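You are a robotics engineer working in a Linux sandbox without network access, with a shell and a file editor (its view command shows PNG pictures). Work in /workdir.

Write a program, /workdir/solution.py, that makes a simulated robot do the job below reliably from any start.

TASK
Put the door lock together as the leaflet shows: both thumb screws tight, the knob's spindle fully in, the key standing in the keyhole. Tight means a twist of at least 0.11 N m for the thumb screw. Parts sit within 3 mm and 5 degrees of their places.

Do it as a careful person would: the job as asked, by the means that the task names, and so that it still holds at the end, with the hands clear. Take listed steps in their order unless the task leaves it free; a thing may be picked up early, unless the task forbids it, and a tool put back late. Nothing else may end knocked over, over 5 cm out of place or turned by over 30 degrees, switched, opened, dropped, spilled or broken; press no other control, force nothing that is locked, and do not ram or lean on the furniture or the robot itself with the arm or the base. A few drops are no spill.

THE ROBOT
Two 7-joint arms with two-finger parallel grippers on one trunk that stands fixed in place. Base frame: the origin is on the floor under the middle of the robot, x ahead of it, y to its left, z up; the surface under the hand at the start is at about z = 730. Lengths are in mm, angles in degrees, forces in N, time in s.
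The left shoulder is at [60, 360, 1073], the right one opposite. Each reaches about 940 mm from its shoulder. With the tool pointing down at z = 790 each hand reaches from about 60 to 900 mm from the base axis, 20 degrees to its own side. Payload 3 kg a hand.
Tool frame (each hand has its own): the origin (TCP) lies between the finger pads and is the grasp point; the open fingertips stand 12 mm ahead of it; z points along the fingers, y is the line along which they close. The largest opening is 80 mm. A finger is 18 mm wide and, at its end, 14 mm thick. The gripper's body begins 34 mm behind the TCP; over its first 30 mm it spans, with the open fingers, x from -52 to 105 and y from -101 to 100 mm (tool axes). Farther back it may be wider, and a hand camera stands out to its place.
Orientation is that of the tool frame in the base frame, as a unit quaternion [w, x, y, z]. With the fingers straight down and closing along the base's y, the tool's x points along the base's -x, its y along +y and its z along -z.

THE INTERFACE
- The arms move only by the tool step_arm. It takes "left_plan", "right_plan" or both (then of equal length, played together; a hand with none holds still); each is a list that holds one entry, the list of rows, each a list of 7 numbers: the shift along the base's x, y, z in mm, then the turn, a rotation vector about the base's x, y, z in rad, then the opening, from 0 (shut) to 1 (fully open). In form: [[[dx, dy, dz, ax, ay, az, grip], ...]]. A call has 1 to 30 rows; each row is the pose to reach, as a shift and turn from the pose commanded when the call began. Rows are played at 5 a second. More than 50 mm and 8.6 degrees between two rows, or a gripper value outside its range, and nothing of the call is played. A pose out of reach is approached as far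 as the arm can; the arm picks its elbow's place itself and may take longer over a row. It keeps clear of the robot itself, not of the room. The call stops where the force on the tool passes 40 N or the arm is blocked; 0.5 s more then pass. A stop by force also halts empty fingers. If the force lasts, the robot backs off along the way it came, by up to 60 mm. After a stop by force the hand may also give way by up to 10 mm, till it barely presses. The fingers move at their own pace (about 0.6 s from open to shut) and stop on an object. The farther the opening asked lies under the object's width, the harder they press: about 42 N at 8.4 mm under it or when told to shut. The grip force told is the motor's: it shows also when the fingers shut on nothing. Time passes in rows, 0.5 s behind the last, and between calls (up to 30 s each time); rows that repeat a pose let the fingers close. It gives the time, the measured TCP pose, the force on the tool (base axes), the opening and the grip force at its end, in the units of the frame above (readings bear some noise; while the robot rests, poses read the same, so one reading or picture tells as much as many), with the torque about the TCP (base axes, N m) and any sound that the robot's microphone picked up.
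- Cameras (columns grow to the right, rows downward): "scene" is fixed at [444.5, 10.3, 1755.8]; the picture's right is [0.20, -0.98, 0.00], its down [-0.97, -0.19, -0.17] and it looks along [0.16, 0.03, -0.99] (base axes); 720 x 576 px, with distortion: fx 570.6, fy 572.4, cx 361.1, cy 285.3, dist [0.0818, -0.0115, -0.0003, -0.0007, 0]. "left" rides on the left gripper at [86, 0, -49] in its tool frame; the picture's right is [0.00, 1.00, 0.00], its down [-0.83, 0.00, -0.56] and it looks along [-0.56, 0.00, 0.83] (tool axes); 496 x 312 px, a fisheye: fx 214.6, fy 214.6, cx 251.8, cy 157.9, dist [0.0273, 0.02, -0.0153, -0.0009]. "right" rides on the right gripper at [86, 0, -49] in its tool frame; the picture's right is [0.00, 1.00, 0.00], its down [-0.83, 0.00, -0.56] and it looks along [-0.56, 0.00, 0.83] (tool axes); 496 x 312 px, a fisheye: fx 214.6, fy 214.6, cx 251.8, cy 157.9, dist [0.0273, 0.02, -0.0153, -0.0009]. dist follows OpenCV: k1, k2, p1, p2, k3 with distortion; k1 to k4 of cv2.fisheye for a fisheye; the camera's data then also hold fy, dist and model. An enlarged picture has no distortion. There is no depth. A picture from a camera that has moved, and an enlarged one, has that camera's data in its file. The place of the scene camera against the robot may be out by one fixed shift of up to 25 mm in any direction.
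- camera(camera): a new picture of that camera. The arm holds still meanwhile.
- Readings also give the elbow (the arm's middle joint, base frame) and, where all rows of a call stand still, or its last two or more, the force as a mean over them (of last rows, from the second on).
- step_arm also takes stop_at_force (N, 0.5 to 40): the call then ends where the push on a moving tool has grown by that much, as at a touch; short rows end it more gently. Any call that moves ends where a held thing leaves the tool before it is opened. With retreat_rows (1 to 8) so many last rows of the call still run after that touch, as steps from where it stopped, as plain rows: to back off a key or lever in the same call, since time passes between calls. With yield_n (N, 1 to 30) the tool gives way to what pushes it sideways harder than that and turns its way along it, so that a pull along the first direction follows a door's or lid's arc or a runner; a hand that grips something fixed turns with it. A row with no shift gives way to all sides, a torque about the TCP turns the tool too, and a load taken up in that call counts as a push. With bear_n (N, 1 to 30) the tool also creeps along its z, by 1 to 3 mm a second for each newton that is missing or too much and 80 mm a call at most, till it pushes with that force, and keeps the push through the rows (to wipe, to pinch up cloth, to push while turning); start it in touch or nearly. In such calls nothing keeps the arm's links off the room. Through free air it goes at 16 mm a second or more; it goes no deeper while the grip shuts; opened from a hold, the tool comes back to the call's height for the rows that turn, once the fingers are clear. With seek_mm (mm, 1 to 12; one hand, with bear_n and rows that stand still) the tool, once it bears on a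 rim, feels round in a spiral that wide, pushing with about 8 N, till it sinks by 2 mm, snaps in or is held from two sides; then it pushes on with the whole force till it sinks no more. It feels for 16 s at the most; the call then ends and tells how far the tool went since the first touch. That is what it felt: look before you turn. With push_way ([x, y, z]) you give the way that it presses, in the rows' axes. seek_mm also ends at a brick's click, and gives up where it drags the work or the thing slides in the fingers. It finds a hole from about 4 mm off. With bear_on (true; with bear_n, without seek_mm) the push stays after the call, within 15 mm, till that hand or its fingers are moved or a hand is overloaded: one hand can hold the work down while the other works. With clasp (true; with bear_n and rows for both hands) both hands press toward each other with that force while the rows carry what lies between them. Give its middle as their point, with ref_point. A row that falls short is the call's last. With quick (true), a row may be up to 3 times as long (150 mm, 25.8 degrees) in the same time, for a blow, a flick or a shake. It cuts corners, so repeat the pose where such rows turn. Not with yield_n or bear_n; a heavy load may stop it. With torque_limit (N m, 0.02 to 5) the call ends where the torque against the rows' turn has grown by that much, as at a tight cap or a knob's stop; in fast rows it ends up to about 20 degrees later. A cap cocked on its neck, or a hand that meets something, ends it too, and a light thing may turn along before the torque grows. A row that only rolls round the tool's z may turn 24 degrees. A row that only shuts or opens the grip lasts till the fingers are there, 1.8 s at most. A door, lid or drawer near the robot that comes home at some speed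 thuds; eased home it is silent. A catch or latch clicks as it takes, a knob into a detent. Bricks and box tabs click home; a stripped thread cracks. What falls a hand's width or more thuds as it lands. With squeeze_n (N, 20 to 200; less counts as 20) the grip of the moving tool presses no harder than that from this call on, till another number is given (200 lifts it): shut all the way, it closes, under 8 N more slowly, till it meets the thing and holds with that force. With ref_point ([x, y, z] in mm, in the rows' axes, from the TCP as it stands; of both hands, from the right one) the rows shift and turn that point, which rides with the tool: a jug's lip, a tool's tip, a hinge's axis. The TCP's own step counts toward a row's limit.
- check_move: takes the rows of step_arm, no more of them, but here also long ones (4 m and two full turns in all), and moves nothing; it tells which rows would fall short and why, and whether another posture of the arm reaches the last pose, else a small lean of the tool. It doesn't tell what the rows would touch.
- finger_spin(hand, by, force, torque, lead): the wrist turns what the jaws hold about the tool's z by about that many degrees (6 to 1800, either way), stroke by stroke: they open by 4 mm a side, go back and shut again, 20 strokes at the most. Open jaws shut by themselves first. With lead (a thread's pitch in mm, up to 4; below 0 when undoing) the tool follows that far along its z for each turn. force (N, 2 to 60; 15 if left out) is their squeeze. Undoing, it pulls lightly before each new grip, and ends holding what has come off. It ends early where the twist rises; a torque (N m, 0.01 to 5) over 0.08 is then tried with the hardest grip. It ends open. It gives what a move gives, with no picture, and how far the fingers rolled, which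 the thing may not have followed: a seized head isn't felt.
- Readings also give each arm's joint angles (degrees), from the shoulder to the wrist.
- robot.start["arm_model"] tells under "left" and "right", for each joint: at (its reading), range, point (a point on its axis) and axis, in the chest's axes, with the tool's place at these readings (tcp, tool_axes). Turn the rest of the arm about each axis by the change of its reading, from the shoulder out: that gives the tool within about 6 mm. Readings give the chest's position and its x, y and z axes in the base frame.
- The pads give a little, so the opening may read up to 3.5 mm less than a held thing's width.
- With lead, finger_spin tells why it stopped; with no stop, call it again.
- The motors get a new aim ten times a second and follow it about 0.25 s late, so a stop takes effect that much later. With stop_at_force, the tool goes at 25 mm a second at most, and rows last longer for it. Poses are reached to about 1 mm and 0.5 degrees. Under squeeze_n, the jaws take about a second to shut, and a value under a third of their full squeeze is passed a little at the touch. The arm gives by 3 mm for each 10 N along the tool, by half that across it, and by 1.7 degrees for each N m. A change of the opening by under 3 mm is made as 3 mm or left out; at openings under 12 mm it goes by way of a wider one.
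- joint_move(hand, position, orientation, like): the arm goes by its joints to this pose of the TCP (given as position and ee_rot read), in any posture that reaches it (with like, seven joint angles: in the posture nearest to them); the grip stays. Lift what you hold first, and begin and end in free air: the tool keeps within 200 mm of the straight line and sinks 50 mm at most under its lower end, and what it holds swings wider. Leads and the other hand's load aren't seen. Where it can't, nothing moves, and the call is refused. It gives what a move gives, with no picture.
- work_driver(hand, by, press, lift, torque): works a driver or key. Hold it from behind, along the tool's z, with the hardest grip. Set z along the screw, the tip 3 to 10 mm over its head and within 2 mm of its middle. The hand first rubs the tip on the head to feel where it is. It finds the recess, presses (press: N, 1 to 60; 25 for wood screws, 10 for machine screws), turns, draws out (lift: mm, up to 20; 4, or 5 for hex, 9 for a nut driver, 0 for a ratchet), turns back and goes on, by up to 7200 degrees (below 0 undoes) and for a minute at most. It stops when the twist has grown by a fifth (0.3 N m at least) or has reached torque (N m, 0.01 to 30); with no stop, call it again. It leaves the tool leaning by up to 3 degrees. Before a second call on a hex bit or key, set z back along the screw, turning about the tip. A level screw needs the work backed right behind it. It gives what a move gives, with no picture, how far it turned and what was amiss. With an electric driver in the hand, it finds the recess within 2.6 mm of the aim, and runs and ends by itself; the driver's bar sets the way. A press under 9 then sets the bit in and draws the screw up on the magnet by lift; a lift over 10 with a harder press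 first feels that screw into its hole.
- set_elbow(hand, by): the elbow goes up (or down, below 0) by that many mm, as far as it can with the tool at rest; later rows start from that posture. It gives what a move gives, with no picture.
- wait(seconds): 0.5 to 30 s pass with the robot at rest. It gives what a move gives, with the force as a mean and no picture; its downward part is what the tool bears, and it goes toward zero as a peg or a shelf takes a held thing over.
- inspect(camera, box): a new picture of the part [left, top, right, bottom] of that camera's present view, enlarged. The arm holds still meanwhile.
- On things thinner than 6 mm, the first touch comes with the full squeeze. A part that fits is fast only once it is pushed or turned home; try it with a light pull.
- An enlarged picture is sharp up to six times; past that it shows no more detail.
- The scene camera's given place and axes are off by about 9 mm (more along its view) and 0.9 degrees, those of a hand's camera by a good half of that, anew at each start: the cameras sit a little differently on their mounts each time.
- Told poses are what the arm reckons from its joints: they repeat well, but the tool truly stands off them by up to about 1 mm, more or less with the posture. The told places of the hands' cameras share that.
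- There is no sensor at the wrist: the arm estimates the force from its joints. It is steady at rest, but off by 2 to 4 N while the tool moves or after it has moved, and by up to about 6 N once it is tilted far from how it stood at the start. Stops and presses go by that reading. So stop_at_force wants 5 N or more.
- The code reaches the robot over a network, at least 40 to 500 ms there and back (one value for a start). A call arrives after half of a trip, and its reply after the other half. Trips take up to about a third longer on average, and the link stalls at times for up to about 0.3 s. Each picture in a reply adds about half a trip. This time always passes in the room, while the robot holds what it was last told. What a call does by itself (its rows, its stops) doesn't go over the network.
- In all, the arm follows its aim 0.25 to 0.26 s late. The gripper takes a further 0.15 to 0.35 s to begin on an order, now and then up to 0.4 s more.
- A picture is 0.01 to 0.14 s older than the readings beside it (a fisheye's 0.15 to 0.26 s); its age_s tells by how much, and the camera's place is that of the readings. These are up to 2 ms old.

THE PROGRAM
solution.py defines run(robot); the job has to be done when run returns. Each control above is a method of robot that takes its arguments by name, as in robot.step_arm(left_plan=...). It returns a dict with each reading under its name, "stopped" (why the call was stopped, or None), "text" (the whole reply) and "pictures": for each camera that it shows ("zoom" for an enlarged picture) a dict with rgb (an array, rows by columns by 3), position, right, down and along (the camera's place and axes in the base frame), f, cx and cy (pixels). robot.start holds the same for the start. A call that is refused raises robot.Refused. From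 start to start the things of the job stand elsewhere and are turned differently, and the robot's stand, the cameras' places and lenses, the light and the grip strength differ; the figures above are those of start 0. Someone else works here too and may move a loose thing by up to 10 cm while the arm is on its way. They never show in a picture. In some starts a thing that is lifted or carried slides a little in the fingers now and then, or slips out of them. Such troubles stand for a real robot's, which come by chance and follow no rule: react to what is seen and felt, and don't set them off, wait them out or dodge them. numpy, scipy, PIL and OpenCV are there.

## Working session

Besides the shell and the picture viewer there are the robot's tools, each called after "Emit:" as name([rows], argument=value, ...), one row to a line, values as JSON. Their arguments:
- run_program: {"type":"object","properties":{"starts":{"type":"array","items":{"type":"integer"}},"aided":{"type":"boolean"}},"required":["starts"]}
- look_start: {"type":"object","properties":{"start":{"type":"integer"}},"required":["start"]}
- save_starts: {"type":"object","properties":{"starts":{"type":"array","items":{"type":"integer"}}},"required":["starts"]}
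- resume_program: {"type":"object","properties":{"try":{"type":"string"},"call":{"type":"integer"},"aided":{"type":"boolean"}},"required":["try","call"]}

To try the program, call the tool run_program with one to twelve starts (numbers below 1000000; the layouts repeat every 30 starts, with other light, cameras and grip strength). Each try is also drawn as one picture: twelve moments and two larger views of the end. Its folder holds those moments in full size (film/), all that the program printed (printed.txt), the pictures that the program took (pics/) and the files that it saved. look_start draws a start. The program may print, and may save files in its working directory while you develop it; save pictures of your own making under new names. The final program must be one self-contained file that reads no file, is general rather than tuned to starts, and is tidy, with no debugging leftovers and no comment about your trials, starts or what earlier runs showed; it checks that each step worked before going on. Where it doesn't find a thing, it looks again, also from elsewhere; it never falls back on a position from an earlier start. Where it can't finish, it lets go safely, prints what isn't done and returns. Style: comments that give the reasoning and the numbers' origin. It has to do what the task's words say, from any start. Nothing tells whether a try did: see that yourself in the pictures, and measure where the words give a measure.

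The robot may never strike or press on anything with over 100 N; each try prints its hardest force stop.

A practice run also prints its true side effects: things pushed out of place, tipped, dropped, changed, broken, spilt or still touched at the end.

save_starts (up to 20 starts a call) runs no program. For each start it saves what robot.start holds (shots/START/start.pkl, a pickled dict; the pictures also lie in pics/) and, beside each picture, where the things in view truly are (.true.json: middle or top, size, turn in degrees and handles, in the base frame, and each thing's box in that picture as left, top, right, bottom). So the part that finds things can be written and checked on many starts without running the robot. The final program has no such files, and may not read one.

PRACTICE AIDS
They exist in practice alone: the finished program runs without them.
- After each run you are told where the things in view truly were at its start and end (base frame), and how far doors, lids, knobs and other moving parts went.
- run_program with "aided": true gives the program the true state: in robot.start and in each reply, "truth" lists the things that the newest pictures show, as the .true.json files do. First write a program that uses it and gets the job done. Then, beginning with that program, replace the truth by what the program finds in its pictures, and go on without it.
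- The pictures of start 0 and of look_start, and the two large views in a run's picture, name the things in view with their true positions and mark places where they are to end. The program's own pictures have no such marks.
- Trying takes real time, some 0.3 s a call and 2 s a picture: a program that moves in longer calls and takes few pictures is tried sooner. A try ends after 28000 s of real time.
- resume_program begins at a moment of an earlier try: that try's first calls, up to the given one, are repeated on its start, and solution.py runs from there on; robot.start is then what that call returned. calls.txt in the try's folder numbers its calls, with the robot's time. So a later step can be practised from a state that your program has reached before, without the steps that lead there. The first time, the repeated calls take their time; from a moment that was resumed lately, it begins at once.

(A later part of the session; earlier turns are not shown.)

```bash
cd /workdir && cat dev/p5_plan.py
```

```text
# ----------------------------------------------------------------------------
# Planning: where the hand has room, and how each part can be taken. Costs only
# rank the ways: 0 is upright and roomy, a lean or a tight gap adds 2 to 7, and
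# setting a part down for a new hold has to save 5 to be worth its risk.
# ----------------------------------------------------------------------------


class Grasp:
    """A tool pose in the part's frame, the width that it closes on, and how much it is disliked."""

    def __init__(self, T, width, cost=0.0):
        self.T, self.width, self.cost, self.leans = T, width, cost, tilt_of(T) < 175


# Leaning gains reach. Over a table, the plug limits it to about 42 degrees, the camera to 27 the other way.
LEANS = 0, 15, 30, 42, -15, -27


def pinches(spots, headings, leans=LEANS):
    """Grasps at spots (x, y, height of the fingertips, width, cost) for headings (degrees, cost)."""
    grasps = []
    for (x, y, tips, width, cost), (heading, extra), lean in itertools.product(spots, headings, leans):
        pad = hand_at((0, 0, 0), heading, lean) @ pose(z=-5)
        height = tips + TIP * math.cos(math.radians(lean)) + 9 * abs(math.sin(math.radians(lean)))
        grasps.append(Grasp(hand_at((x + pad[0, 3], y + pad[1, 3], height), heading, lean), width,
                            cost + extra + (lean != 0) * 3 + abs(lean) / 10))
    return grasps


class Kind:
    """A sort of thing. keys are the points that have to meet their places when it goes in,
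    drops the heights over its seat at which it may be let go, turns the yaws that leave it the same.
    axis is where the upright cylinder stands by which it is held: the pads' grooves pull that straight.
    spans are the stretches that can lie between the pads when it has fallen over: (from, to, width,
    the axis along which they close, or None for any way across). lies tells, for a thing that cannot
    stand on the table, which of its directions may point up there."""

    def __init__(self, name, shape, grasps=(), keys=((0, 0, 0),), drops=(0,), turns=(0,),
                 axis=None, spans=(), lies=None):
        self.name, self.shape, self.keys, self.drops, self.turns = name, shape, np.array(keys, float), drops, turns
        self.axis, self.spans, self.lies = axis, spans, lies
        self.grasps = sorted(grasps, key=lambda grasp: grasp.cost)
        self.skin = shape.skin(4)

    def goes_in_by(self, grasp):
        if self.name == "knob":  # the camera has to see the spindle's end: past the dome, and not edge on
            eye = apply(grasp.T, MOUNT[:3, 3])
            return 0.4 * eye[2] < norm(eye[:2]) < 2.2 * eye[2]
        return not (grasp.leans and self.axis)


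ALONG = (0, 0), (180, 1)  # closing across a long part, best with the camera over its tail
ACROSS = (90, 0), (-90, 0)
AROUND = [(heading, 0) for heading in range(0, 360, 15)]
# The spring's coil has 16 facets, and twists till two face the pads. That shows best if
# a leg (their mean line is at 10 degrees) points at the camera or away from it.
FACETS = [(heading, abs(wrap(heading - 10, 180)) / 30) for heading in np.arange(0, 360, 22.5)]
# The rose is 39 mm from the cover's middle; closing along that line (at 67 degrees) bears the weight best.
BALANCED = [(67 + turn + off, off ** 2 / 100 + extra)
            for turn, extra in ((180, 0), (0, 1)) for off in range(-40, 41, 10)]
KINDS = {kind.name: kind for kind in [
    Kind("case", CASE, pinches([(x, y, 7, 2.8, abs(x) / 20) for x in (0, 20, -20) for y in (-53.6, 53.6)],
                               [(0, 0), (180, 0)]), keys=CASE.points[::40]),
    # In the case only the bolts' noses can be reached; their heads serve for setting them elsewhere.
    Kind("dead bolt", DEAD_BOLT, pinches([(58.5, 0, 2, 27.4, 0), (60, 0, 2, 27.4, 1), (27, 0, 4.5, 27.4, 2),
                                          (-15, 0, 1.2, 20, 9)], ALONG) + pinches([(41.1, 0, 4.5, 37.8, 6)], ACROSS),
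         keys=[(-46, 0, 0), (46, 0, 0)],
         spans=[((23, 0, 7.4), (59, 0, 7.4), 27.4, 1), ((24, 0, 7.4), (58, 0, 7.4), 14.8, 2)]),
    Kind("lever", LEVER, pinches([(47, 0, -1.2, 21.8, 0), (52, 0, -1.2, 21.8, 1), (47, 0, 0.9, 21.8, 6)], ALONG),
         keys=[(0, 0, 0), (46, 0, 0)], drops=(0.5, 2.5), spans=[((37, 0, 1.4), (59, 0, 1.4), 21.8, 1)]),
    Kind("latch bolt", LATCH_BOLT, pinches([(34.5, 0, 1.5, 22, 0), (36, 0, 1.5, 22, 2), (4, 0, 2, 22, 2),
                                            (-40, 7.1, 1.5, 7.6, 5)], ALONG), keys=[(-67, 7, 0), (22, 0, 0)],
         spans=[((1, 0, 6), (30, 0, 6), 22, 1), ((1, 0, 7.2), (24, 0, 7.2), 14.4, 2),
                ((-70, 7.1, 4.3), (-5, 7.1, 4.3), 7.6, 1), ((-70, 7.1, 4.3), (-5, 7.1, 4.3), 8.6, 2)]),
    Kind("follower", FOLLOWER, pinches([(0, 0, 5, 17.8, 0), (0, 0, 9.8, 17.8, 1), (0, 0, 12.3, 17.8, 2)], AROUND),
         keys=[(0, -3, 0), (0, 3, 0)], drops=(0, 1.5), axis=(0, 0), spans=[((0, 0, 0.5), (0, 0, 16.2), 17.8, None)]),
    # On its pin, only the coil's top turn stands over the levers.
    Kind("spring", SPRING, pinches([(0, 0, 5, 12.3, 0), (0, 0, 9.5, 12.3, 1), (0, 0, 12.2, 12.3, 4)], FACETS),
         keys=[(-4, 0, 0), (4, 0, 0)], drops=(0.5, 3, 4.5), axis=(0, 0), spans=[((0, 0, 1), (0, 0, 13), 12.3, None)]),
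    Kind("cover", COVER, pinches([(*HUB, 6.3, 25.2, 0)], BALANCED),
         keys=[(*at, 0) for at in (*BOSSES, PIVOT, SPRING_PIN)], axis=HUB),
    Kind("thumb screw", SCREW, pinches([(0, 0, 11, 16.1, 0)], AROUND, [0]), drops=(0, 1.5, 3), turns=range(0, 360, 30),
         axis=(0, 0), spans=[((0, 0, 11), (0, 0, 18.5), 16.1, None)], lies=np.c_[circle(0.87), np.full(20, 0.5)]),
    Kind("knob", KNOB, [Grasp(hand_at((0, 0, 57), heading, lean) @ pose(z=-3.3), 46.2, (lean != 0) * 3 + abs(lean) / 10)
                        for heading, _ in AROUND for lean in (0, 15, 30, 42, -15, -25, -32, -40)],
         keys=[(-2, 0, 0), (2, 0, 0)], turns=range(0, 360, 90), spans=[((0, 0, 53), (0, 0, 60), 46.2, None)]),
    Kind("key", KEY, pinches([(0, 0, 52.5, 4, 0)], ACROSS), keys=[(0, 0, 0), (0, -8, 5)], drops=(0, 2, 4, 8),
         spans=[((0, 0, 22), (0, 0, 34), 6, None)], lies=[(1, 0, 0), (-1, 0, 0)]),
    Kind("lever holder", LEVER_HOLDER), Kind("cover holder", COVER_HOLDER), Kind("screw holder", SCREW_HOLDER),
    Kind("leaflet", LEAFLET), Kind("workplace", WORKPLACE), Kind("something", SOMETHING)]}
LOOSE = "dead bolt", "latch bolt", "follower", "spring", "cover", "knob"  # parts that may be set aside
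ROUND, ALL_TURNS = ("follower", "spring"), range(0, 360, 60)  # parts whose yaw only their arm or legs tell


def offers_bow(grasp):
    """Whether a hand that has the key by its shank leaves room for the other at the bow:
    it has to come from a flat side, and not from above, with its camera toward the tip."""
    return grasp.T[2, 3] < 38 and grasp.T[2, 0] < -0.8 and grasp.T[2, 2] > -0.15 and abs(grasp.T[0, 2]) > 0.8


class Thing:
    """Something on the table, and where it is thought to be."""

    def __init__(self, name, T):
        self.name, self.kind, self.shape, self.T = name, KINDS[name], KINDS[name].shape, T
        self.seat = None  # its pose in the case's frame, once it is in
        self.cell = 0.5 if self.shape.radius < 100 else 2.0
        self.mapped, self.first, self.maps = None, None, {}

    @property
    def middle(self):
        return apply(self.T, self.shape.middle)

    @property
    def points(self):
        return apply(self.T, self.kind.skin)

    def depth(self, points, margin):
        """How far the points would have to rise to pass over this thing grown sideways by margin."""
        if self.mapped is not self.T and (self.mapped is None or gap(self.mapped, self.T, self.kind.skin) > 0.2):
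            self.first, heights, _ = self.shape.relief(self.T, self.cell, border=22)
            self.mapped, self.maps = self.T, {0: heights}
        if margin not in self.maps:
            disc = cv2.getStructuringElement(cv2.MORPH_ELLIPSE, (2 * math.ceil(margin / self.cell) + 1,) * 2)
            self.maps[margin] = cv2.dilate(self.maps[0], disc)
        heights = self.maps[margin]
        i, j = (np.rint(points[:, :2] / self.cell).astype(int) - self.first).T
        over = (i >= 0) & (j >= 0) & (i < heights.shape[1]) & (j < heights.shape[0])
        return (heights[j[over], i[over]] - points[over, 2]).max(initial=-1e3)


class Move:
    """One arm takes a thing by a grasp, opened to opening, and lets go of it at goal (drop mm above it)."""

    def __init__(self, cost, arm, grasp, opening, goal=None, drop=0):
        self.cost, self.arm, self.grasp, self.opening, self.goal, self.drop = cost, arm, grasp, opening, goal, drop


class Bench:
    """The table and what is known to be on it."""

    def __init__(self, arms, table):
        self.arms, self.table, self.things = arms, table, []
        self.outline = None  # of the table top
        self.reserved = None  # room in which nothing is to be set down
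        self.unrest, self.dice = 0, np.random.default_rng(1)

    def whim(self):
        """A random cost, so that a way which has failed twice is not chosen again and again."""
        return self.unrest * self.dice.random()

    def all(self, name):
        return [thing for thing in self.things if thing.name == name]

    def near(self, points, within, skip=()):
        low, high = points[:, :2].min(0), points[:, :2].max(0)
        return [thing for thing in self.things if thing not in skip and
                norm(thing.middle[:2] - np.clip(thing.middle[:2], low, high)) < thing.shape.radius + within]

    def depth(self, points, margin, skip=()):
        """How far the points would have to rise to clear the table and, by margin, all things but skip."""
        return max([self.table - points[:, 2].min()] +
                   [thing.depth(points, margin) for thing in self.near(points, margin, skip)])

    def inset(self, points):
        """How far the points lie inside the table's edge."""
        hull = cv2.convexHull(np.float32(points[:, :2]))[:, 0]
        return min(cv2.pointPolygonTest(self.outline, (float(x), float(y)), True) for x, y in hull)

    def room(self, T, width, skip, gaps):
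        """(cost, opening) for a hand that comes straight down to T around skip, or None if there is no room.
        gaps are the spaces beside each pad to try; tight ones go with small margins and cost more."""
        if tilt_of(T) < 94:
            return None
        body = apply(T, HAND_POINTS)
        for cost, side, margin in zip((0, 1.5, 4), gaps, (4, 2, 1)):
            if (self.depth(apply(T, finger_points(width + 2 * side)), margin, skip) < -0.75
                    and self.depth(body, 2 + 3 * margin, skip) < -1 - margin):
                return cost, width + 2 * side
        return None

    def strain(self, arm, T):
        """The cost of working near the end of the reach; infinite beyond it, or where a leaning wrist has no room."""
        spare = min(arm.spare(T), arm.spare(raised(T, 40)))
        if spare < 1 or (tilt_of(T) < 155 and self.depth(arm.wrist(T), 10) > -12):
            return math.inf
        return max(0.0, 15 - spare) / 2

    def usable(self, thing):
        """The grasps whose fingers meet the thing, as it lies, at the meant faces only."""
        return [grasp for grasp in thing.kind.grasps if tilt_of(thing.T @ grasp.T) >= 130 and thing.depth(
            apply(thing.T @ grasp.T, np.r_[finger_points(grasp.width + 2.6), HAND_POINTS]), 0) < 0]

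    def improvised(self, thing):
        """Grasps for a thing that lies anyhow: from above around one of its spans, as deep as the fingers get."""
        grasps, axes = [], thing.T[:3, :3]
        level = np.cross(axes[:, 2], [1e-6, 0, 1])
        around = circle(1, n=16) @ [level, np.cross(axes[:, 2], level)] / norm(level)
        for rank, (a, b, width, across) in enumerate(thing.kind.spans):
            span, length = apply(thing.T, np.linspace(a, b, 20)), norm(np.subtract(b, a))
            # The pads reach from -6 to 12 mm, and have to pass a round thing's axis by 2 mm.
            lines, front = (around, 10) if across is None else ((axes[:, across], -axes[:, across]), 12.5)
            # With the closing line over 27 degrees off level, the palm's end would be under the fingertips.
            lines = [line for line in lines if abs(line[2]) < 0.46]
            fingers = np.r_[finger_points(width + 2.6), finger_points(width + 4)]
            for (x, y, z), lean, shift in itertools.product(lines, LEANS, np.linspace(-1, 1, 7) * (length / 2 + 5)):
                T = (pose(*span.mean(0), math.degrees(math.atan2(-x, y)), 0, math.degrees(math.asin(z)))
                     @ pose(shift, pitch=180 + lean) @ pose(z=-3))
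                tips, body = apply(T, fingers), apply(T, HAND_POINTS)
                T = raised(T, max(0, thing.depth(np.r_[tips, body], 0) + 0.3,
                                  self.depth(tips, 1, [thing]) + 0.8, self.depth(body, 5, [thing]) + 2.1))
                aside, off, ahead = apply(inv(T), span).T
                held = length * np.mean((np.abs(aside) < 9) & (np.abs(off) < 2) & (ahead > -6) & (ahead < front))
                if held > 3.5:
                    cost = 4 + 2 * rank + abs(lean) / 20 + 8 * max(0, 1 - held / min(length, 12))
                    grasps.append(Grasp(inv(thing.T) @ T, width, cost))
        return grasps

    def snatches(self, thing):
        """The last resort: any level pinch whose pads meet the thing opposite each other
        (within 22 degrees of the closing line, which friction holds with ease)."""
        grasps, points = [], apply(thing.T, thing.shape.skin(1))
        for heading, lean in itertools.product(range(0, 360, 15), (0, 25, -25)):
            frame = hand_at(thing.middle, yaw_of(thing.T) + heading, lean)
            local = apply(inv(frame), points)
            asides = np.arange(local[:, 0].min() - 5, local[:, 0].max() + 6, 4)
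            for aside, deep in itertools.product(asides, (2, 3.5, 5, 8, 12)):
                slab = local[np.abs(local[:, 0] - aside) < 9]
                tips = slab[:, 2].min() + deep
                slab = slab[slab[:, 2] < tips]
                low, high = slab[:, 1].min(), slab[:, 1].max()
                # Where the pads touch, leaving out their outermost millimetre, from which a thing would slip.
                slab = slab[(np.abs(slab[:, 0] - aside) < 8) & (slab[:, 2] < tips - 1)]
                one, other = (slab[np.abs(slab[:, 1] - side) < 0.3][:, ::2] for side in (low, high))
                if 2 < high - low < 70 and len(one) and len(other):
                    skew = cdist(one, other).min() / (high - low)
                    T = frame @ pose(aside, (low + high) / 2, tips - TIP)
                    if skew < 0.4 and thing.depth(apply(T, np.r_[finger_points(high - low + 2.6), HAND_POINTS]), 0) < 0:
                        grasps.append(Grasp(inv(thing.T) @ T, high - low, 12 + 10 * skew + abs(aside) / 5 - deep / 3))
        return grasps

    def takes(self, thing):
        """Ways to take a thing where it lies, the best first."""
        moves = []
        for grasps in (self.usable, self.improvised, self.snatches):
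            for grasp in grasps(thing):
                strains = [math.inf if arm.load else self.strain(arm, thing.T @ grasp.T) for arm in self.arms]
                room = min(strains) < math.inf and self.room(thing.T @ grasp.T, grasp.width, [thing], (4.5, 3, 2))
                if room:
                    moves += [Move(grasp.cost + room[0] + strain + self.whim(), arm, grasp, room[1])
                              for arm, strain in zip(self.arms, strains) if strain < math.inf]
            if moves and (tilt_of(thing.T) < 8 or grasps != self.usable):
                break
        return sorted(moves, key=lambda move: move.cost)

    def release(self, arm, thing, grasp, goal, drops, gone=()):
        """(cost, drop) of letting go of thing at goal, or None."""
        options = []
        for drop in drops:
            T = raised(goal, drop) @ grasp.T
            strain = self.strain(arm, T)
            room = strain < math.inf and self.room(T, grasp.width, [thing, *gone], (1.5, 1.2, 1))
            if room:
                options.append((strain + room[0] + 0.6 * drop, drop))
        return min(options, default=None)

    def cheapest(self, thing, takes, goals, drops, gone=()):
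        """The best Move that ends at one of the goals, or None."""
        best = None
        for take in takes:
            for goal in goals:
                if best and take.cost >= best.cost:
                    return best
                release = self.release(take.arm, thing, take.grasp, goal, drops, gone)
                if release and (not best or take.cost + release[0] < best.cost):
                    best = Move(take.cost + release[0], take.arm, take.grasp, take.opening, goal, release[1])
        return best

    def free_places(self, thing, rest, around):
        """Poses of thing, lying as rest says, with 12 mm of bare table about it; those near around first."""
        lying = pose(*-apply(rest, thing.shape.middle)[:2]) @ rest
        low, high = self.outline.reshape(-1, 2).min(0), self.outline.reshape(-1, 2).max(0)
        spots = np.mgrid[low[0]:high[0]:30, low[1]:high[1]:30].reshape(2, -1).T
        for x, y in spots[np.argsort(np.linalg.norm(spots - around[:2], axis=1))]:
            centre = np.array([[x, y, self.table + 1]])
            if self.inset(centre) > 25 and self.depth(centre, 20, [thing]) < 0 and min(
                    norm((centre[0] - arm.shoulder)[:2]) for arm in self.arms) < 830:
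                for yaw in range(0, 360, 45):
                    T = pose(x, y, self.table, yaw) @ lying
                    points = apply(raised(T, 1), thing.kind.skin)
                    shadow = points * [1, 1, 0] + [0, 0, self.table + 1]
                    if (self.inset(points) > 15 and self.depth(shadow, 12, [thing]) < 0 and not self.covers(thing, T)
                            and not (self.reserved and self.reserved.depth(shadow, 0) > 0)):
                        yield T

    def covers(self, thing, T, others=None):
        """Whether the outline of thing at T goes around the middle of another."""
        hull = cv2.convexHull(np.float32(apply(T, thing.kind.skin)[:, :2]))
        return any(cv2.pointPolygonTest(hull, tuple(map(float, other.middle[:2])), False) > 0
                   for other in others or self.things if other is not thing)

    def detour(self, thing, takes, around, onward=lambda T: 0, rest=np.eye(4)):
        """The best Move to a free place on the table. onward(T) tells the cost of going on from there."""
        best, found = None, 0
        for T in itertools.islice(self.free_places(thing, rest, around), 400):
            later = onward(T) + norm(T[:2, 3] - around[:2]) / 100 + self.whim()
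            if later < (best.cost if best else math.inf):
                move = self.cheapest(thing, takes[:16], [T], (0.5, 2.5))
                if move and (not best or move.cost + later < best.cost):
                    best, move.cost = move, move.cost + later
            found += best is not None
            if found > 40:
                break
        return best

    def clearing(self, thing):
        """A spot near by that has free table all around it and lies well within an arm's reach."""
        spots = np.mgrid[500:900:20, -500:500:20].reshape(2, -1).T
        free = cdist(spots, np.vstack([other.points[::3, :2] for other in self.things if other is not thing])).min(1)
        free = np.minimum(free, [1.5 * self.inset(spot[None]) for spot in spots])
        far = cdist(spots, [arm.shoulder[:2] for arm in self.arms]).min(1)
        way = np.linalg.norm(spots - thing.middle[:2], axis=1)
        return spots[np.argmin(np.maximum(130 - free, 0) + np.maximum(far - 620, 0) / 2 + way / 15)]

    def righting(self, thing, takes, ups=None):
        """The Move that turns a thing as far toward its proper lie (one of ups pointing up) as the hand's room
        over the table allows. Let go there, it tips the rest of the way, or into a lie that is nearer to it."""
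        ups = next(np.array(given) for given in (ups, thing.kind.lies, [(0, 0, 1)]) if given is not None)
        lean, roll = np.radians(np.mgrid[-60:85:3, -60:61:4].reshape(2, -1))
        skyward = np.c_[np.sin(lean) * np.cos(roll), np.sin(roll), -np.cos(lean) * np.cos(roll)]  # in the tool frame
        body, options = (HAND_POINTS @ skyward.T).min(0), []
        for take in takes:
            lowest = (apply(inv(take.grasp.T), thing.shape.points) @ skyward.T).min(0)
            fingers = (finger_points(take.grasp.width + 3)[::2] @ skyward.T).min(0)
            own = skyward @ take.grasp.T[:3, :3].T
            miss = np.degrees(np.arccos(np.clip((own @ ups.T).max(1), -1, 1))) + 4 * skyward[:, 2]
            miss[(fingers < lowest) | (body < lowest + 3) | (skyward[:, 2] > -0.1)] = np.inf
            options.append((miss.min() + take.cost, take, own[miss.argmin()]))
        around = self.clearing(thing)
        moves = (self.detour(thing, [take], around, rest=thing.shape.resting(up))
                 for _, take, up in sorted(options, key=lambda option: option[0])[:6])
        return next((move for move in moves if move), None)

    def route(self, thing, seats):
        """(move, whether it ends at one of the seats): the way there, or else to a place for a better hold."""
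        kind, takes = thing.kind, self.takes(thing)
        if kind.lies is not None:
            direct = self.cheapest(thing, takes, seats, kind.drops)
            offer = next((take for take in takes if thing.name == "key" and offers_bow(take.grasp)), None)
            return direct or offer or self.righting(thing, takes), bool(direct)
        grasps = [grasp for grasp in kind.grasps if kind.goes_in_by(grasp)]
        direct = self.cheapest(thing, [take for take in takes if kind.goes_in_by(take.grasp)], seats, kind.drops)
        if direct and direct.cost < 9:
            return direct, True
        endings = []
        for grasp, arm in itertools.product(grasps, self.arms):
            ending = len(endings) < 24 and self.cheapest(thing, [Move(grasp.cost, arm, grasp, 0)], seats, kind.drops)
            endings += [ending] if ending else []
        endings.sort(key=lambda ending: ending.cost)

        def onward(T):
            least = math.inf
            for ending in endings:
                cost = ending.cost + self.strain(ending.arm, T @ ending.grasp.T)
                room = cost < least and self.room(T @ ending.grasp.T, ending.grasp.width, [thing], (4.5, 3, 2))
                least = min(least, cost + room[0]) if room else least
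            return least

        if not endings or not takes:
            return direct, True
        detour = tilt_of(thing.T) < 80 and self.detour(thing, takes, (thing.middle + seats[0][:3, 3]) / 2, onward)
        if direct and not (detour and detour.cost - takes[0].cost + 5 < direct.cost):
            return direct, True
        return detour or self.righting(thing, takes), False

    def workplace(self, case):
        """(pose, loose things in the way) for the case: in both arms' reach, with room for the hand about it."""
        floor = cloud(12, (-80, 104, -59, 66, 1), (-80, 104, -59, 66, 1.1))  # the case, and fingers at the noses
        grips = np.array([(*at, 30) for at in (*BOSSES, HUB, KEYHOLE, (87, -13), (87, 34))])
        others = [thing for thing in self.things if thing is not case and thing.seat is None]
        # The palm passes 48 mm over the table and reaches 116 mm from the TCP.
        tall = [(thing, thing.points[thing.points[:, 2] > self.table + 48][::3, :2]) for thing in others]
        places = [case.T] + [pose(x, y, self.table, yaw) for x in range(540, 740, 12)
                             for y in range(-180, 181, 15) for yaw in range(0, 360, 30)]
        ranked = []
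        for T in places:
            # At the table's height an upright hand gets 798 mm from its shoulder (see Arm.spare).
            spare = 798 - cdist(apply(T, grips)[:, :2], [arm.shoulder[:2] for arm in self.arms]).max()
            if spare > 0:
                carrying = 0 if T is case.T else 4 + norm(T[:2, 3] - case.T[:2, 3]) / 100
                ranked.append((max(0, 30 - spare) / 3 + carrying, T))
        best, takes = (math.inf, None, []), self.takes(case)[:10]
        for cost, T in sorted(ranked, key=lambda entry: entry[0]):
            if cost >= best[0]:
                break
            cost += max(0, 20 - self.inset(apply(T, floor * [0.95, 0.9, 1]))) ** 2 / 20
            apart = {thing: cdist(apply(T, grips)[:, :2], top).min(1) for thing, top in tall if len(top)}
            cramped = {thing: max(0, 135 - distances.min()) / 4 if distances[:2].min() > 112 else math.inf
                       for thing, distances in apart.items()}
            cost += sum(value for thing, value in cramped.items() if thing.name != "knob")
            if cost < best[0]:
                blocking = [thing for thing in self.near(apply(T, floor), 10, [case])
                            if thing in others and thing.depth(apply(T, floor), 8) > 0]
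                blocking += [thing for thing, value in cramped.items() if thing.name == "knob" and value > 3]
                cost += sum(8 if thing.name in LOOSE else math.inf for thing in set(blocking))
                if cost < best[0] and (T is case.T or self.cheapest(case, takes, [T], [0], blocking)):
                    best = cost, T, list(dict.fromkeys(blocking))
        return best[1:]
```

```bash
cd /workdir && sed -n 270,560p runs/043_start225/log.txt | grep -v '  fit' | cut -c1-240
```

```text
[441s c235] seated lever [-0.26  0.13  0.35 -0.03 -0.11 -0.47]
[441s c235] ## checkpoint 2 call 235
[441s c235] == lever left cost 8.5 at [792. 339. 751.] tilt 0 grasp [45.71  0.   12.72] [ -0. -15.  -0. 180.] 27.8 2.5 wind 7
[460s c244] insert lever
[463s c245]   ! step_arm {} stopped in row 8 (left hand): the held thing left the tool; the commanded pose is now the measured one
[463s c245] TROUBLE the left hand did not get where it was sent (stopped in row 8 (left hand): the held thing left the tool; the commanded pose is now the measured one)
[467s c247] find again case [660.39  60.34 741.85]
[481s c252] found again case [660.52  60.36 741.72] tilt 0
[481s c252] find again lever [773.38 306.34 773.33]
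[523s c274] examined lever [781.38 328.34 752.65] -> [783.9  327.75 747.48] tilt 28 s 0.82
[523s c274] found again lever [783.9  327.75 747.48] tilt 28
[523s c274] == lever left cost 8.5 at [792. 284. 751.] tilt 0 grasp [45.71  0.   12.72] [ -0. -15.  -0. 180.] 27.8 2.5 wind 52
[556s c283] insert lever
[565s c286]   held [-17.49 -12.62  43.83  -0.1    0.3   -0.52] None
[569s c290]   held [-18.39 -12.85  28.33  -0.06  -0.19   0.07] None
[575s c295]   held [-18.16 -12.88  11.06   0.31  -0.05  -0.3 ] None
[581s c302] seated lever [-0.15  0.32  0.49 -0.05  0.05 -0.15]
[581s c302] ## checkpoint 3 call 302
[581s c302] == lever left cost 11.2 at [784. 328. 747.] tilt 28 grasp [26.19 -1.63 11.69] [  -3.   -2.   -0. -104.] 78.02955881112689 0.5 wind 13
[602s c309] TROUBLE the fingers closed to 0.0 mm, not on the lever
[606s c311] find again case [660.4   60.28 741.86]
[617s c316] found again case [660.47  60.21 741.63] tilt 0
[617s c316] find again lever [784.08 327.72 747.09]
[638s c324] examined lever [784.08 327.72 747.09] -> [749.13 305.32 743.82] tilt 2 s 0.73
[638s c324] found again lever [749.13 305.32 743.82] tilt 2
[638s c324] == lever left cost 13.2 at [749. 305. 744.] tilt 2 grasp [15.29  1.41 14.24] [   6.  -26.    0. -165.] 25.084502641115236 2.5 wind 51
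[666s c330]   ! step_arm {'stop_at_force': 7} stopped in row 6 (left hand): the force on the tool changed by as much as was asked
[666s c330] TROUBLE the fingers met something on the way down to the lever
[670s c332] find again case [660.47  60.21 741.63]
[684s c337] found again case [660.45  60.28 741.61] tilt 0
[684s c337] find again lever [748.5  304.74 741.7 ]
[704s c345] examined lever [748.5  304.74 741.7 ] -> [748.94 305.17 742.84] tilt 0 s 0.81
[704s c345] found again lever [748.94 305.17 742.84] tilt 0
[704s c345] == lever left cost 13.3 at [749. 305. 743.] tilt 0 grasp [14.78  1.15 15.66] [   7.  -24.    0. -165.] 24.938199290241187 0.5 wind 56
[729s c351]   ! step_arm {'stop_at_force': 7} stopped in row 7 (left hand): the force on the tool changed by as much as was asked
[729s c351] TROUBLE the fingers met something on the way down to the lever
[732s c353] find again case [660.45  60.28 741.61]
[746s c358] found again case [660.49  60.29 741.47] tilt 0
[746s c358] find again lever [748.81 305.04 742.6 ]
[788s c380] examined lever [750.81 307.04 739.65] -> [749.01 305.09 743.09] tilt 1 s 0.82
[788s c380] found again lever [749.01 305.09 743.09] tilt 1
[788s c380] == lever left cost 15.0 at [749. 305. 743.] tilt 1 grasp [ 6.78  0.26 15.64] [  1. -25.   0. 180.] 23.514821559905386 0.5 wind 56
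[815s c387]   ! step_arm {} stops so far: 1, the hardest at 81 N | stopped in row 1 (left hand): the force on the tool passed its limit at 81 N (the readings are from after the stop); the commanded pose is now the measured one
[815s c387] TROUBLE the fingers closed to 0.0 mm, not on the lever
[816s c388]   ! step_arm {} stops so far: 1, the hardest at 81 N
[818s c389]   ! step_arm {} stops so far: 1, the hardest at 81 N
[818s c389] find again case [660.49  60.29 741.47]
[824s c390]   ! step_arm {} stops so far: 1, the hardest at 81 N
[830s c392]   ! step_arm {} stops so far: 1, the hardest at 81 N
[832s c393]   ! step_arm {} stops so far: 1, the hardest at 81 N
[832s c394] found again case [660.61  60.19 741.4 ] tilt 0
[832s c394] find again lever [748.91 305.08 742.82]
[839s c395]   ! step_arm {} stops so far: 1, the hardest at 81 N
[841s c396]   ! step_arm {} stops so far: 1, the hardest at 81 N
[850s c403]   ! step_arm {} stops so far: 1, the hardest at 81 N
[852s c404]   ! step_arm {} stops so far: 1, the hardest at 81 N
[861s c409]   ! step_arm {} stops so far: 1, the hardest at 81 N
[862s c410]   ! step_arm {} stops so far: 1, the hardest at 81 N
[869s c412]   ! step_arm {} stops so far: 1, the hardest at 81 N
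[870s c413]   ! step_arm {} stops so far: 1, the hardest at 81 N
[874s c415]   ! step_arm {} stops so far: 1, the hardest at 81 N
```

```bash
cd /workdir && cat dev/p4_arm.py; sed -n 85,200p dev/p6_find.py
```

```text
# ----------------------------------------------------------------------------
# The arms.
# ----------------------------------------------------------------------------

DOWN = pose(pitch=180)  # fingers down, the camera on the robot's side
OPEN, TIP = 80.0, 12.0  # the widest opening; how far the fingertips stand ahead of the TCP
# The finger at +y as its own camera sees it, from the pad's face: pad, tip and shank.
FINGER = [loft([(rect(-8.85, 8.85, 0, 9.5), -5.05), (rect(-7.9, 7.9, 0, 9.75), 10.95)]),
          loft([(rect(-8.85, 8.85, 9.5, 14.45), -5.05), (rect(-7.9, 7.9, 9.75, 14.65), 10.95)]),
          loft([(rect(-10.8, 10.8, 17.2, 25.1), -22.1), (rect(-8.35, 8.35, 7.05, 15.85), -5.05)])]
# What a finger hides, with a millimetre to spare.
FINGER_SHADE = Shape(grey=[loft([(rect(-12, 12, 10, 27), -40), (rect(-12, 12, 10, 27), -22),
                                 (rect(-10, 10, 4, 17), -6.2)]), box(-9.7, 9.7, -0.3, 15.5, -6.2, 11.8)])
PALM_SOLID = box(-15, 15, -100, 100, -45, -34.1)
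PALM = Shape(grey=[PALM_SOLID])


def cloud(spacing, *levels):
    """Points throughout the solid through these (x0, x1, y0, y1, z) levels."""
    points = []
    for a, b in zip(levels, levels[1:]):
        for x0, x1, y0, y1, z in np.linspace(a, b, int(abs(a[4] - b[4]) / spacing / 2) + 2):
            x, y = np.meshgrid(*(np.linspace(lo, hi, int((hi - lo) / spacing) + 2) for lo, hi in ((x0, x1), (y0, y1))))
            points.append(np.c_[x.ravel(), y.ravel(), np.full(x.size, z)])
    return np.vstack(points)


# For keeping clear of things: a finger, and the palm, plug, camera and wrist behind it.
FINGER_POINTS = cloud(2.4, (-9, 9, 0, 14.6, TIP), (-9, 9, 0, 15.9, -5), (-11, 11, 12, 26, -22))
HAND_POINTS = np.vstack([cloud(9, (-16, 16, -104, 104, -34), (-32, 32, -104, 104, -70), (-32, 32, -104, 104, -100)),
                         cloud(9, (-54, -30, -22, 22, -42), (-54, -30, -22, 22, -88)),
                         cloud(9, (73, 116, -18, 18, -47), (30, 116, -18, 18, -88)),
                         cloud(18, (-50, 50, -50, 50, -100), (-70, 70, -70, 70, -170), (-70, 70, -70, 70, -260))])
# The underside of the wrist's joint, about its middle.
WRIST_POINTS = cloud(16, (-32, 32, -32, 32, -54), (-64, 64, -64, 64, -25))


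class Trouble(Exception):
    """A step did not go as planned."""


class Stuck(Exception):
    """The job cannot go on."""


def hand_at(point, heading, lean=0.0):
    """Fingers down at that point, turned to heading; a lean about the closing line lifts the camera's side."""
    return pose(*point, heading, 180 + lean)


def raised(T, by):
    return pose(z=by) @ T


def finger_poses(width):
    return pose(y=width / 2), pose(yaw=180) @ pose(y=width / 2)


def finger_points(width):
    return np.vstack([apply(T, FINGER_POINTS) for T in finger_poses(width)])


def lean_and_heading(T):
    """A tool's orientation as a turn about the vertical followed by the shortest tilt (a rotation vector)."""
    axis = np.cross([0, 0, -1], T[:3, 2])
    tilt = axis / (norm(axis) + 1e-12) * (180 - tilt_of(T))
    return tilt, yaw_of(nudge(np.r_[0, 0, 0, -tilt]) @ T @ DOWN)


class Arm:
    """One arm with its hand and camera, and what it holds."""

    def __init__(self, robot, name):
        self.robot, self.name, self.side = robot, name, 1 if name == "left" else -1
        self.lens = robot.start["pictures"][name]
        model = robot.start["arm_model"][name]
        self.shoulder = np.add(robot.start["chest position"], model["point"][0])
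        self.roll_middle = -self.side * abs(np.mean(model["range"][6]))
        self.mounting = np.eye(4)  # the camera's true place against the told one
        self.wood = None  # the table's colour in this camera
        self.bias = np.zeros(3)  # from the told TCP to the one that the pictures tell, which is steadier
        self.opening = OPEN  # as asked; width is what the fingers read
        self.load, self.hold = None, None  # the thing in the fingers, and its pose in the tool frame
        self.gripped, self.votes = 0.0, 0  # the width at which they took it; what pictures say of a spindle's yaw
        self.read(robot.start)
        self.first_posture = self.angles

    def read(self, reply):
        w, x, y, z = reply[self.name + "_ee_rot"]
        self.T = pose(*(reply[self.name + "_position"] + self.bias))
        self.T[:3, :3] = Rotation.from_quat([x, y, z, w]).as_matrix()
        self.width = reply[self.name + "_grip_width"]
        self.angles = [float(angle) for angle in reply[self.name + "_joint angles"]]
        self.reply = reply
        if self.load:
            self.load.T = self.T @ self.hold

    def call(self, control, **arguments):
        try:
            self.read(getattr(self.robot, control)(**arguments))
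        except self.robot.Refused as refusal:
            raise Trouble(f"the robot refused a move ({refusal})") from None

    def grab(self, thing, hold):
        self.load, self.hold, self.gripped, self.votes = thing, hold, self.width, 0

    def holds(self):
        """Empty fingers go on to shut."""
        return self.load is not None and self.width > max(0.15, self.gripped - 6)

    def winding(self):
        """With the upper arm upright, the first and third joints share one axis. Over many moves
        they can turn against each other till one meets its stop, and the hand then falls short."""
        return abs(self.angles[0] - self.angles[2])

    def unwind(self):
        x, y, z, w = Rotation.from_matrix(self.T[:3, :3]).as_quat().tolist()
        self.call("joint_move", hand=self.name, position=self.T[:3, 3].tolist(), orientation=[w, x, y, z],
                  like=self.first_posture[:6] + self.angles[6:])

    def roll(self, T):
        """How far from the middle of its range the last joint stands for that pose."""
        azimuth = math.degrees(math.atan2(*(T[:3, 3] - self.shoulder)[1::-1]))
        return wrap(lean_and_heading(T)[1] - azimuth - self.roll_middle), azimuth

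    def spare(self, T):
        """By how many mm or degrees the pose is within reach. By the arm's model, the wrist lies
        207 mm behind the TCP and 88 mm beside the tool's axis, at most 719 mm from the shoulder."""
        offset = T[:3, 3] - 207 * T[:3, 2] - self.shoulder
        along = offset @ T[:3, 2]
        return min(719 - math.hypot(norm(offset - along * T[:3, 2]) - 88, along), 156 - abs(self.roll(T)[0]))

    def wrist(self, T):
        """Points of the wrist. It lies on the robot's side of the tool's axis, and so hangs low in an outward lean."""
        behind = T[:3, 3] - 207 * T[:3, 2]
        inward = (self.shoulder - behind) * [1, 1, 0]
        inward -= (inward @ T[:3, 2]) * T[:3, 2]
        return WRIST_POINTS + behind + 88 * inward / (norm(inward) + 1e-9)

    def within_reach(self, T):
        """T, drawn toward the shoulder by up to 60 mm if it lies too far out."""
        inward = (self.shoulder - T[:3, 3])[:2]
        options = (pose(*by * inward / norm(inward)) @ T for by in range(0, 61, 2))
        return next((option for option in options if self.spare(option) > 0), T)

    def outline(self):
        """Points of the hand and of its load, in the tool frame."""
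        points = [HAND_POINTS, finger_points(self.width)[::3], finger_points(max(self.width, self.opening))[::3]]
        return np.vstack(points + ([apply(self.hold, self.load.kind.skin)] if self.load else []))

    def between(self, A, B, step=45.0):
        """Poses from A (left out) to B, at most step mm apart, turning the way that the last joint can."""
        (tilt_a, heading), (tilt_b, _) = lean_and_heading(A), lean_and_heading(B)
        turn = sum(self.roll(B)) - sum(self.roll(A))
        # A row may turn 8.6 degrees for its 50 mm; the first and last rows are halves, to ease in and out.
        length = max(norm(B[:3, 3] - A[:3, 3]), 5.6 * (abs(turn) + norm(tilt_b - tilt_a)))
        count = max(1, math.ceil(length / step))
        shares = np.r_[np.arange(0.5, count) / count, 1] if count > 1 else [1]
        return [nudge(np.r_[A[:3, 3] + s * (B[:3, 3] - A[:3, 3]), tilt_a + s * (tilt_b - tilt_a)])
                @ hand_at((0, 0, 0), heading + s * turn) for s in shares]

    def play(self, poses, **options):
        """Runs through the poses; tells why it stopped early, if it did."""
        origin, poses = self.T, list(poses)
        while poses:
            rows = []
            while poses and len(rows) < 30 and not (rows and norm(rows[-1][3:6]) > 2.8):
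                last = poses.pop(0)
                turn = Rotation.from_matrix(last[:3, :3] @ origin[:3, :3].T).as_rotvec()
                rows.append([float(v) for v in (*(last[:3, 3] - origin[:3, 3]), *turn, self.opening / OPEN)])
            self.call("step_arm", **{self.name + "_plan": [rows]}, **options)
            if self.reply["stopped"]:
                return self.reply["stopped"]
            origin = last
        return None

    def line(self, *goals, step=45.0):
        """Poses straight from goal to goal, with a row of rest at each, so that no corner is cut."""
        poses, start = [], self.T
        for goal in goals:
            if gap(start, goal, FINGER_POINTS[::50]) > 0.3:
                poses += self.between(start, goal, step) + [goal]
                start = goal
        return poses

    def go(self, *goals, step=45.0, **options):
        return self.play(self.line(*goals, step=step), **options)

    def follow(self, poses):
        """As play, where nothing should be in the way."""
        stopped = self.play(poses)
        # Rows count from the commanded pose, and after a touch that lies some millimetres beyond the true one.
        if poses and not stopped and 2.5 < gap(self.T, poses[-1], FINGER_POINTS) < 9:
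            stopped = self.go(poses[-1])
        if stopped or (poses and gap(self.T, poses[-1], FINGER_POINTS) > 4):
            raise Trouble(f"the {self.name} hand did not get where it was sent ({stopped})")

    def lower(self, goal, step):
        """Down to goal, stopping at a touch (7 N is just over the reading's error). Tells how far it stayed above."""
        self.go(goal, step=step, stop_at_force=7)
        return self.T[2, 3] - goal[2, 3]

    def reach(self, *goals, step=45.0):
        self.follow(self.line(*goals, step=step))

    def open_to(self, width):
        self.opening = min(width, OPEN)
        self.play([self.T] * 2)

    def window(self, middle, half):
        """An enlarged picture, given by its middle and half its width on the plane 1 ahead of the camera."""
        along = np.linspace(-0.8, 0.8, 5)
        sides = np.array([np.c_[np.full(5, end), along][:, ::order] for end in (-1, 1) for order in (1, -1)])
        rays = middle + half * sides
        radius = np.linalg.norm(rays, axis=2, keepdims=True) + 1e-9
        angle, lens = np.arctan(radius), self.lens
        bent = angle * (1 + sum(k * angle ** (2 * n + 2) for n, k in enumerate(lens["dist"])))
        uv = rays / radius * bent * [lens["f"], lens["fy"]] + [lens["cx"], lens["cy"]]
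        uv = np.clip(uv, 0, lens["rgb"].shape[1::-1])
        # The fisheye bends the square's sides; the box to ask for is the one that lies inside them.
        box = [uv[0, :, 0].max(), uv[1, :, 1].max(), uv[2, :, 0].min(), uv[3, :, 1].min()]
        view = View(self.robot.inspect(camera=self.name, box=[int(round(v)) for v in box])["pictures"]["zoom"], self)
        self.bias += 0.3 * (view.tool[:3, 3] - self.T[:3, 3])
        self.T = view.tool
        view.blockers = [(PALM, self.T), *((FINGER_SHADE, self.T @ T) for T in finger_poses(self.width))]
        if self.load:
            self.load.T = self.T @ self.hold
        return view

    def look(self, points, widest=0.46):
        """Enlarged pictures of these points of the room: as many as it takes to keep them fine.
        Under a half width of 0.19 a picture gets no sharper."""
        local = apply(inv(self.T @ MOUNT @ self.mounting), points)
        rays = np.clip(local[:, :2] / np.maximum(local[:, 2:], 10), (-1.5, -0.85), (1.5, 0.85))
        low, size = rays.min(0) - 0.03, np.ptp(rays, axis=0) + 0.06
        counts = np.ceil(size / (2 * widest))
        tiles, shares = np.unique((rays - low) // (size / counts), axis=0, return_counts=True)
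        middles = low + (tiles[shares > 0.04 * len(rays)] + 0.5) * size / counts
        half = max(*size / counts / 2, 0.19)
        return [self.window(middle, half) for middle in np.clip(middles, (-1.2, -0.7), (1.2, 0.7))]

    def own_view(self, view):
        """The view with the tool frame for its room."""
        own = copy.copy(view)
        own.told, own.blockers = MOUNT, [(shape, inv(view.tool) @ T) for shape, T in view.blockers]
        return own



    def lying(x):
        return pose(*case[:2, 3], table) @ nudge(x[6:]) @ pose(yaw=yaw_of(case))

    def misfit(x):
        rows = [x / [4, 4, 7, 0.35, 0.35, 0.35, 50, 50, 2, 0.15, 0.15, 20]]
        for view, fit, frame, root in sights:
            seen = view.told @ old @ inv(view.told @ nudge(x[:6])) @ (np.eye(4) if frame is MOUNT else lying(x))
            rows.append(root @ twist(inv(frame) @ seen @ inv(fit.T) @ frame))
        return np.concatenate(rows)

    x = least_squares(misfit, np.r_[twist(old), np.zeros(6)], loss="soft_l1").x
    return nudge(x[:6]), lying(x)


class Motion:
    """Moves one hand at a time over what stands on the table."""

    def __init__(self, robot):
        self.robot = robot
        self.arms = [Arm(robot, "left"), Arm(robot, "right")]
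        self.bench = Bench(self.arms, 730.0)  # the table's stated height, till the calibration measures it

    def park(self, arm):
        """Out of the other arm's way and out of its pictures."""
        goal = hand_at((470, arm.side * 480, 1060), -arm.side * 60)
        if gap(arm.T, goal, FINGER_POINTS) > 10:
            self.travel(arm, goal)
            if arm.winding() > 60:
                arm.unwind()

    def use(self, arm):
        """Gives this arm the table to itself, in a posture that leaves its joints room."""
        for other in self.arms:
            if not other.load and (other is not arm or arm.winding() > 150):
                self.park(other)

    def travel(self, arm, goal, opening=None):
        """Up, across and down to goal, 18 mm over what is known: that also clears any flat-lying part
        that has been moved. A load follows the ground at that height, so that it would not fall far."""
        points, way = arm.outline(), [arm.T, *arm.between(arm.T, goal, 15)]
        heights = np.array([T[2, 3] + self.bench.depth(np.r_[apply(T, points), arm.wrist(T)], 20, [arm.load]) + 18
                            for T in way])
        arm.opening = opening or arm.opening
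        if not arm.load:
            start, end = (arm.within_reach(raised(T, max(0, heights.max() - T[2, 3]))) for T in (arm.T, goal))
            return arm.reach(start, end, goal)
        heights[[0, -1]] = np.maximum(heights[[0, -1]], (arm.T[2, 3], goal[2, 3]))
        steps = np.arange(len(way))
        heights = (heights - 10 * np.abs(steps[:, None] - steps)).max(1)
        way = [arm.within_reach(raised(T, height - T[2, 3])) for T, height in zip(way, heights)]
        arm.follow(arm.line(way[0], step=30) + way[1:-1:2] + [way[-1], *arm.between(way[-1], goal, 30), goal])


class Sight(Motion):
    """Finds out where things are."""

    def __init__(self, robot):
        super().__init__(robot)
        self.case = None

    def occluders(self, points, skip):
        """What may hide these points of skip: the things about them, and fingers that hold it."""
        holding = [arm for arm in self.arms if skip and arm.load is skip]
        return ([(other.shape, other.T) for other in self.bench.near(points, 90, [skip])] +
                [(FINGER_SHADE, arm.T @ T) for arm in holding for T in finger_poses(arm.width)])

    def locate(self, thing, views, spread, tries=2):
        """Measures a thing anew; tells whether the views showed it."""
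        others = self.occluders(thing.points, thing)
        fit = measure(thing.shape, thing.T, views, spread, others, tries=tries)
        if thing.name in ROUND:
            fit = best_yaw(thing.shape, fit, views, others)
        if fit.support > SURE:
            self.settle(thing, fit.T)
        return fit.support > SURE

    def lock(self):
        """What shows of the lock: the case, till the cover is on."""
        return next((cover for cover in self.bench.all("cover") if cover.seat is not None), self.case)

    def settle(self, thing, T):
        """Notes a thing's pose. What has been put together moves as one."""
        thing.T = T
        if thing is self.lock():
            self.case.T = T if thing is self.case else T @ inv(thing.seat)
            for part in self.bench.things:
                if part.seat is not None:
                    part.T = self.case.T @ part.seat

    def stands(self, arm, point, headings, distance, oblique):
        """For each heading (from the way that the arm points) a free pose whose camera has the point before it."""
        azimuth = arm.roll(pose(*point) @ DOWN)[1]
        # (lean, where in the picture, how far): from straight above, then more and more from the side.
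        ways = [(23, -0.2, 1), (34, 0, 1), (0, -0.2, 1), (0, 0.1, 1.15), (-18, 0.1, 1.3), (-25, 0.1, 1.7)]
        for heading in headings:
            for lean, row, far in ways[2:3] * oblique + ways:
                T = hand_at((0, 0, 0), azimuth + heading, lean)
                T = pose(*(point - apply(T @ MOUNT, far * distance * np.array([0, row, 1])))) @ T
                # 100 mm over the table is above the key, the tallest part.
                if (arm.spare(T) > 5 and T[2, 3] > self.bench.table + 100
                        and self.bench.depth(apply(T, arm.outline()), 25) < -15):
                    yield T
                    break

    def nearer_arm(self, point):
        return min(self.arms, key=lambda arm: norm(point - arm.shoulder))

    def close_views(self, points, count=1, distance=200, arm=None, widest=0.7, oblique=False):
        """Pictures of these points from count sides."""
        middle = (points.min(0) + points.max(0)) / 2
        arm, views = arm or self.nearer_arm(middle), []
        self.use(arm)
        headings = -arm.side * np.array([0, 180, 90, -90, 135, 45])
        for T in itertools.islice(self.stands(arm, middle, headings, distance, oblique), count):
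            self.travel(arm, T, OPEN)
```

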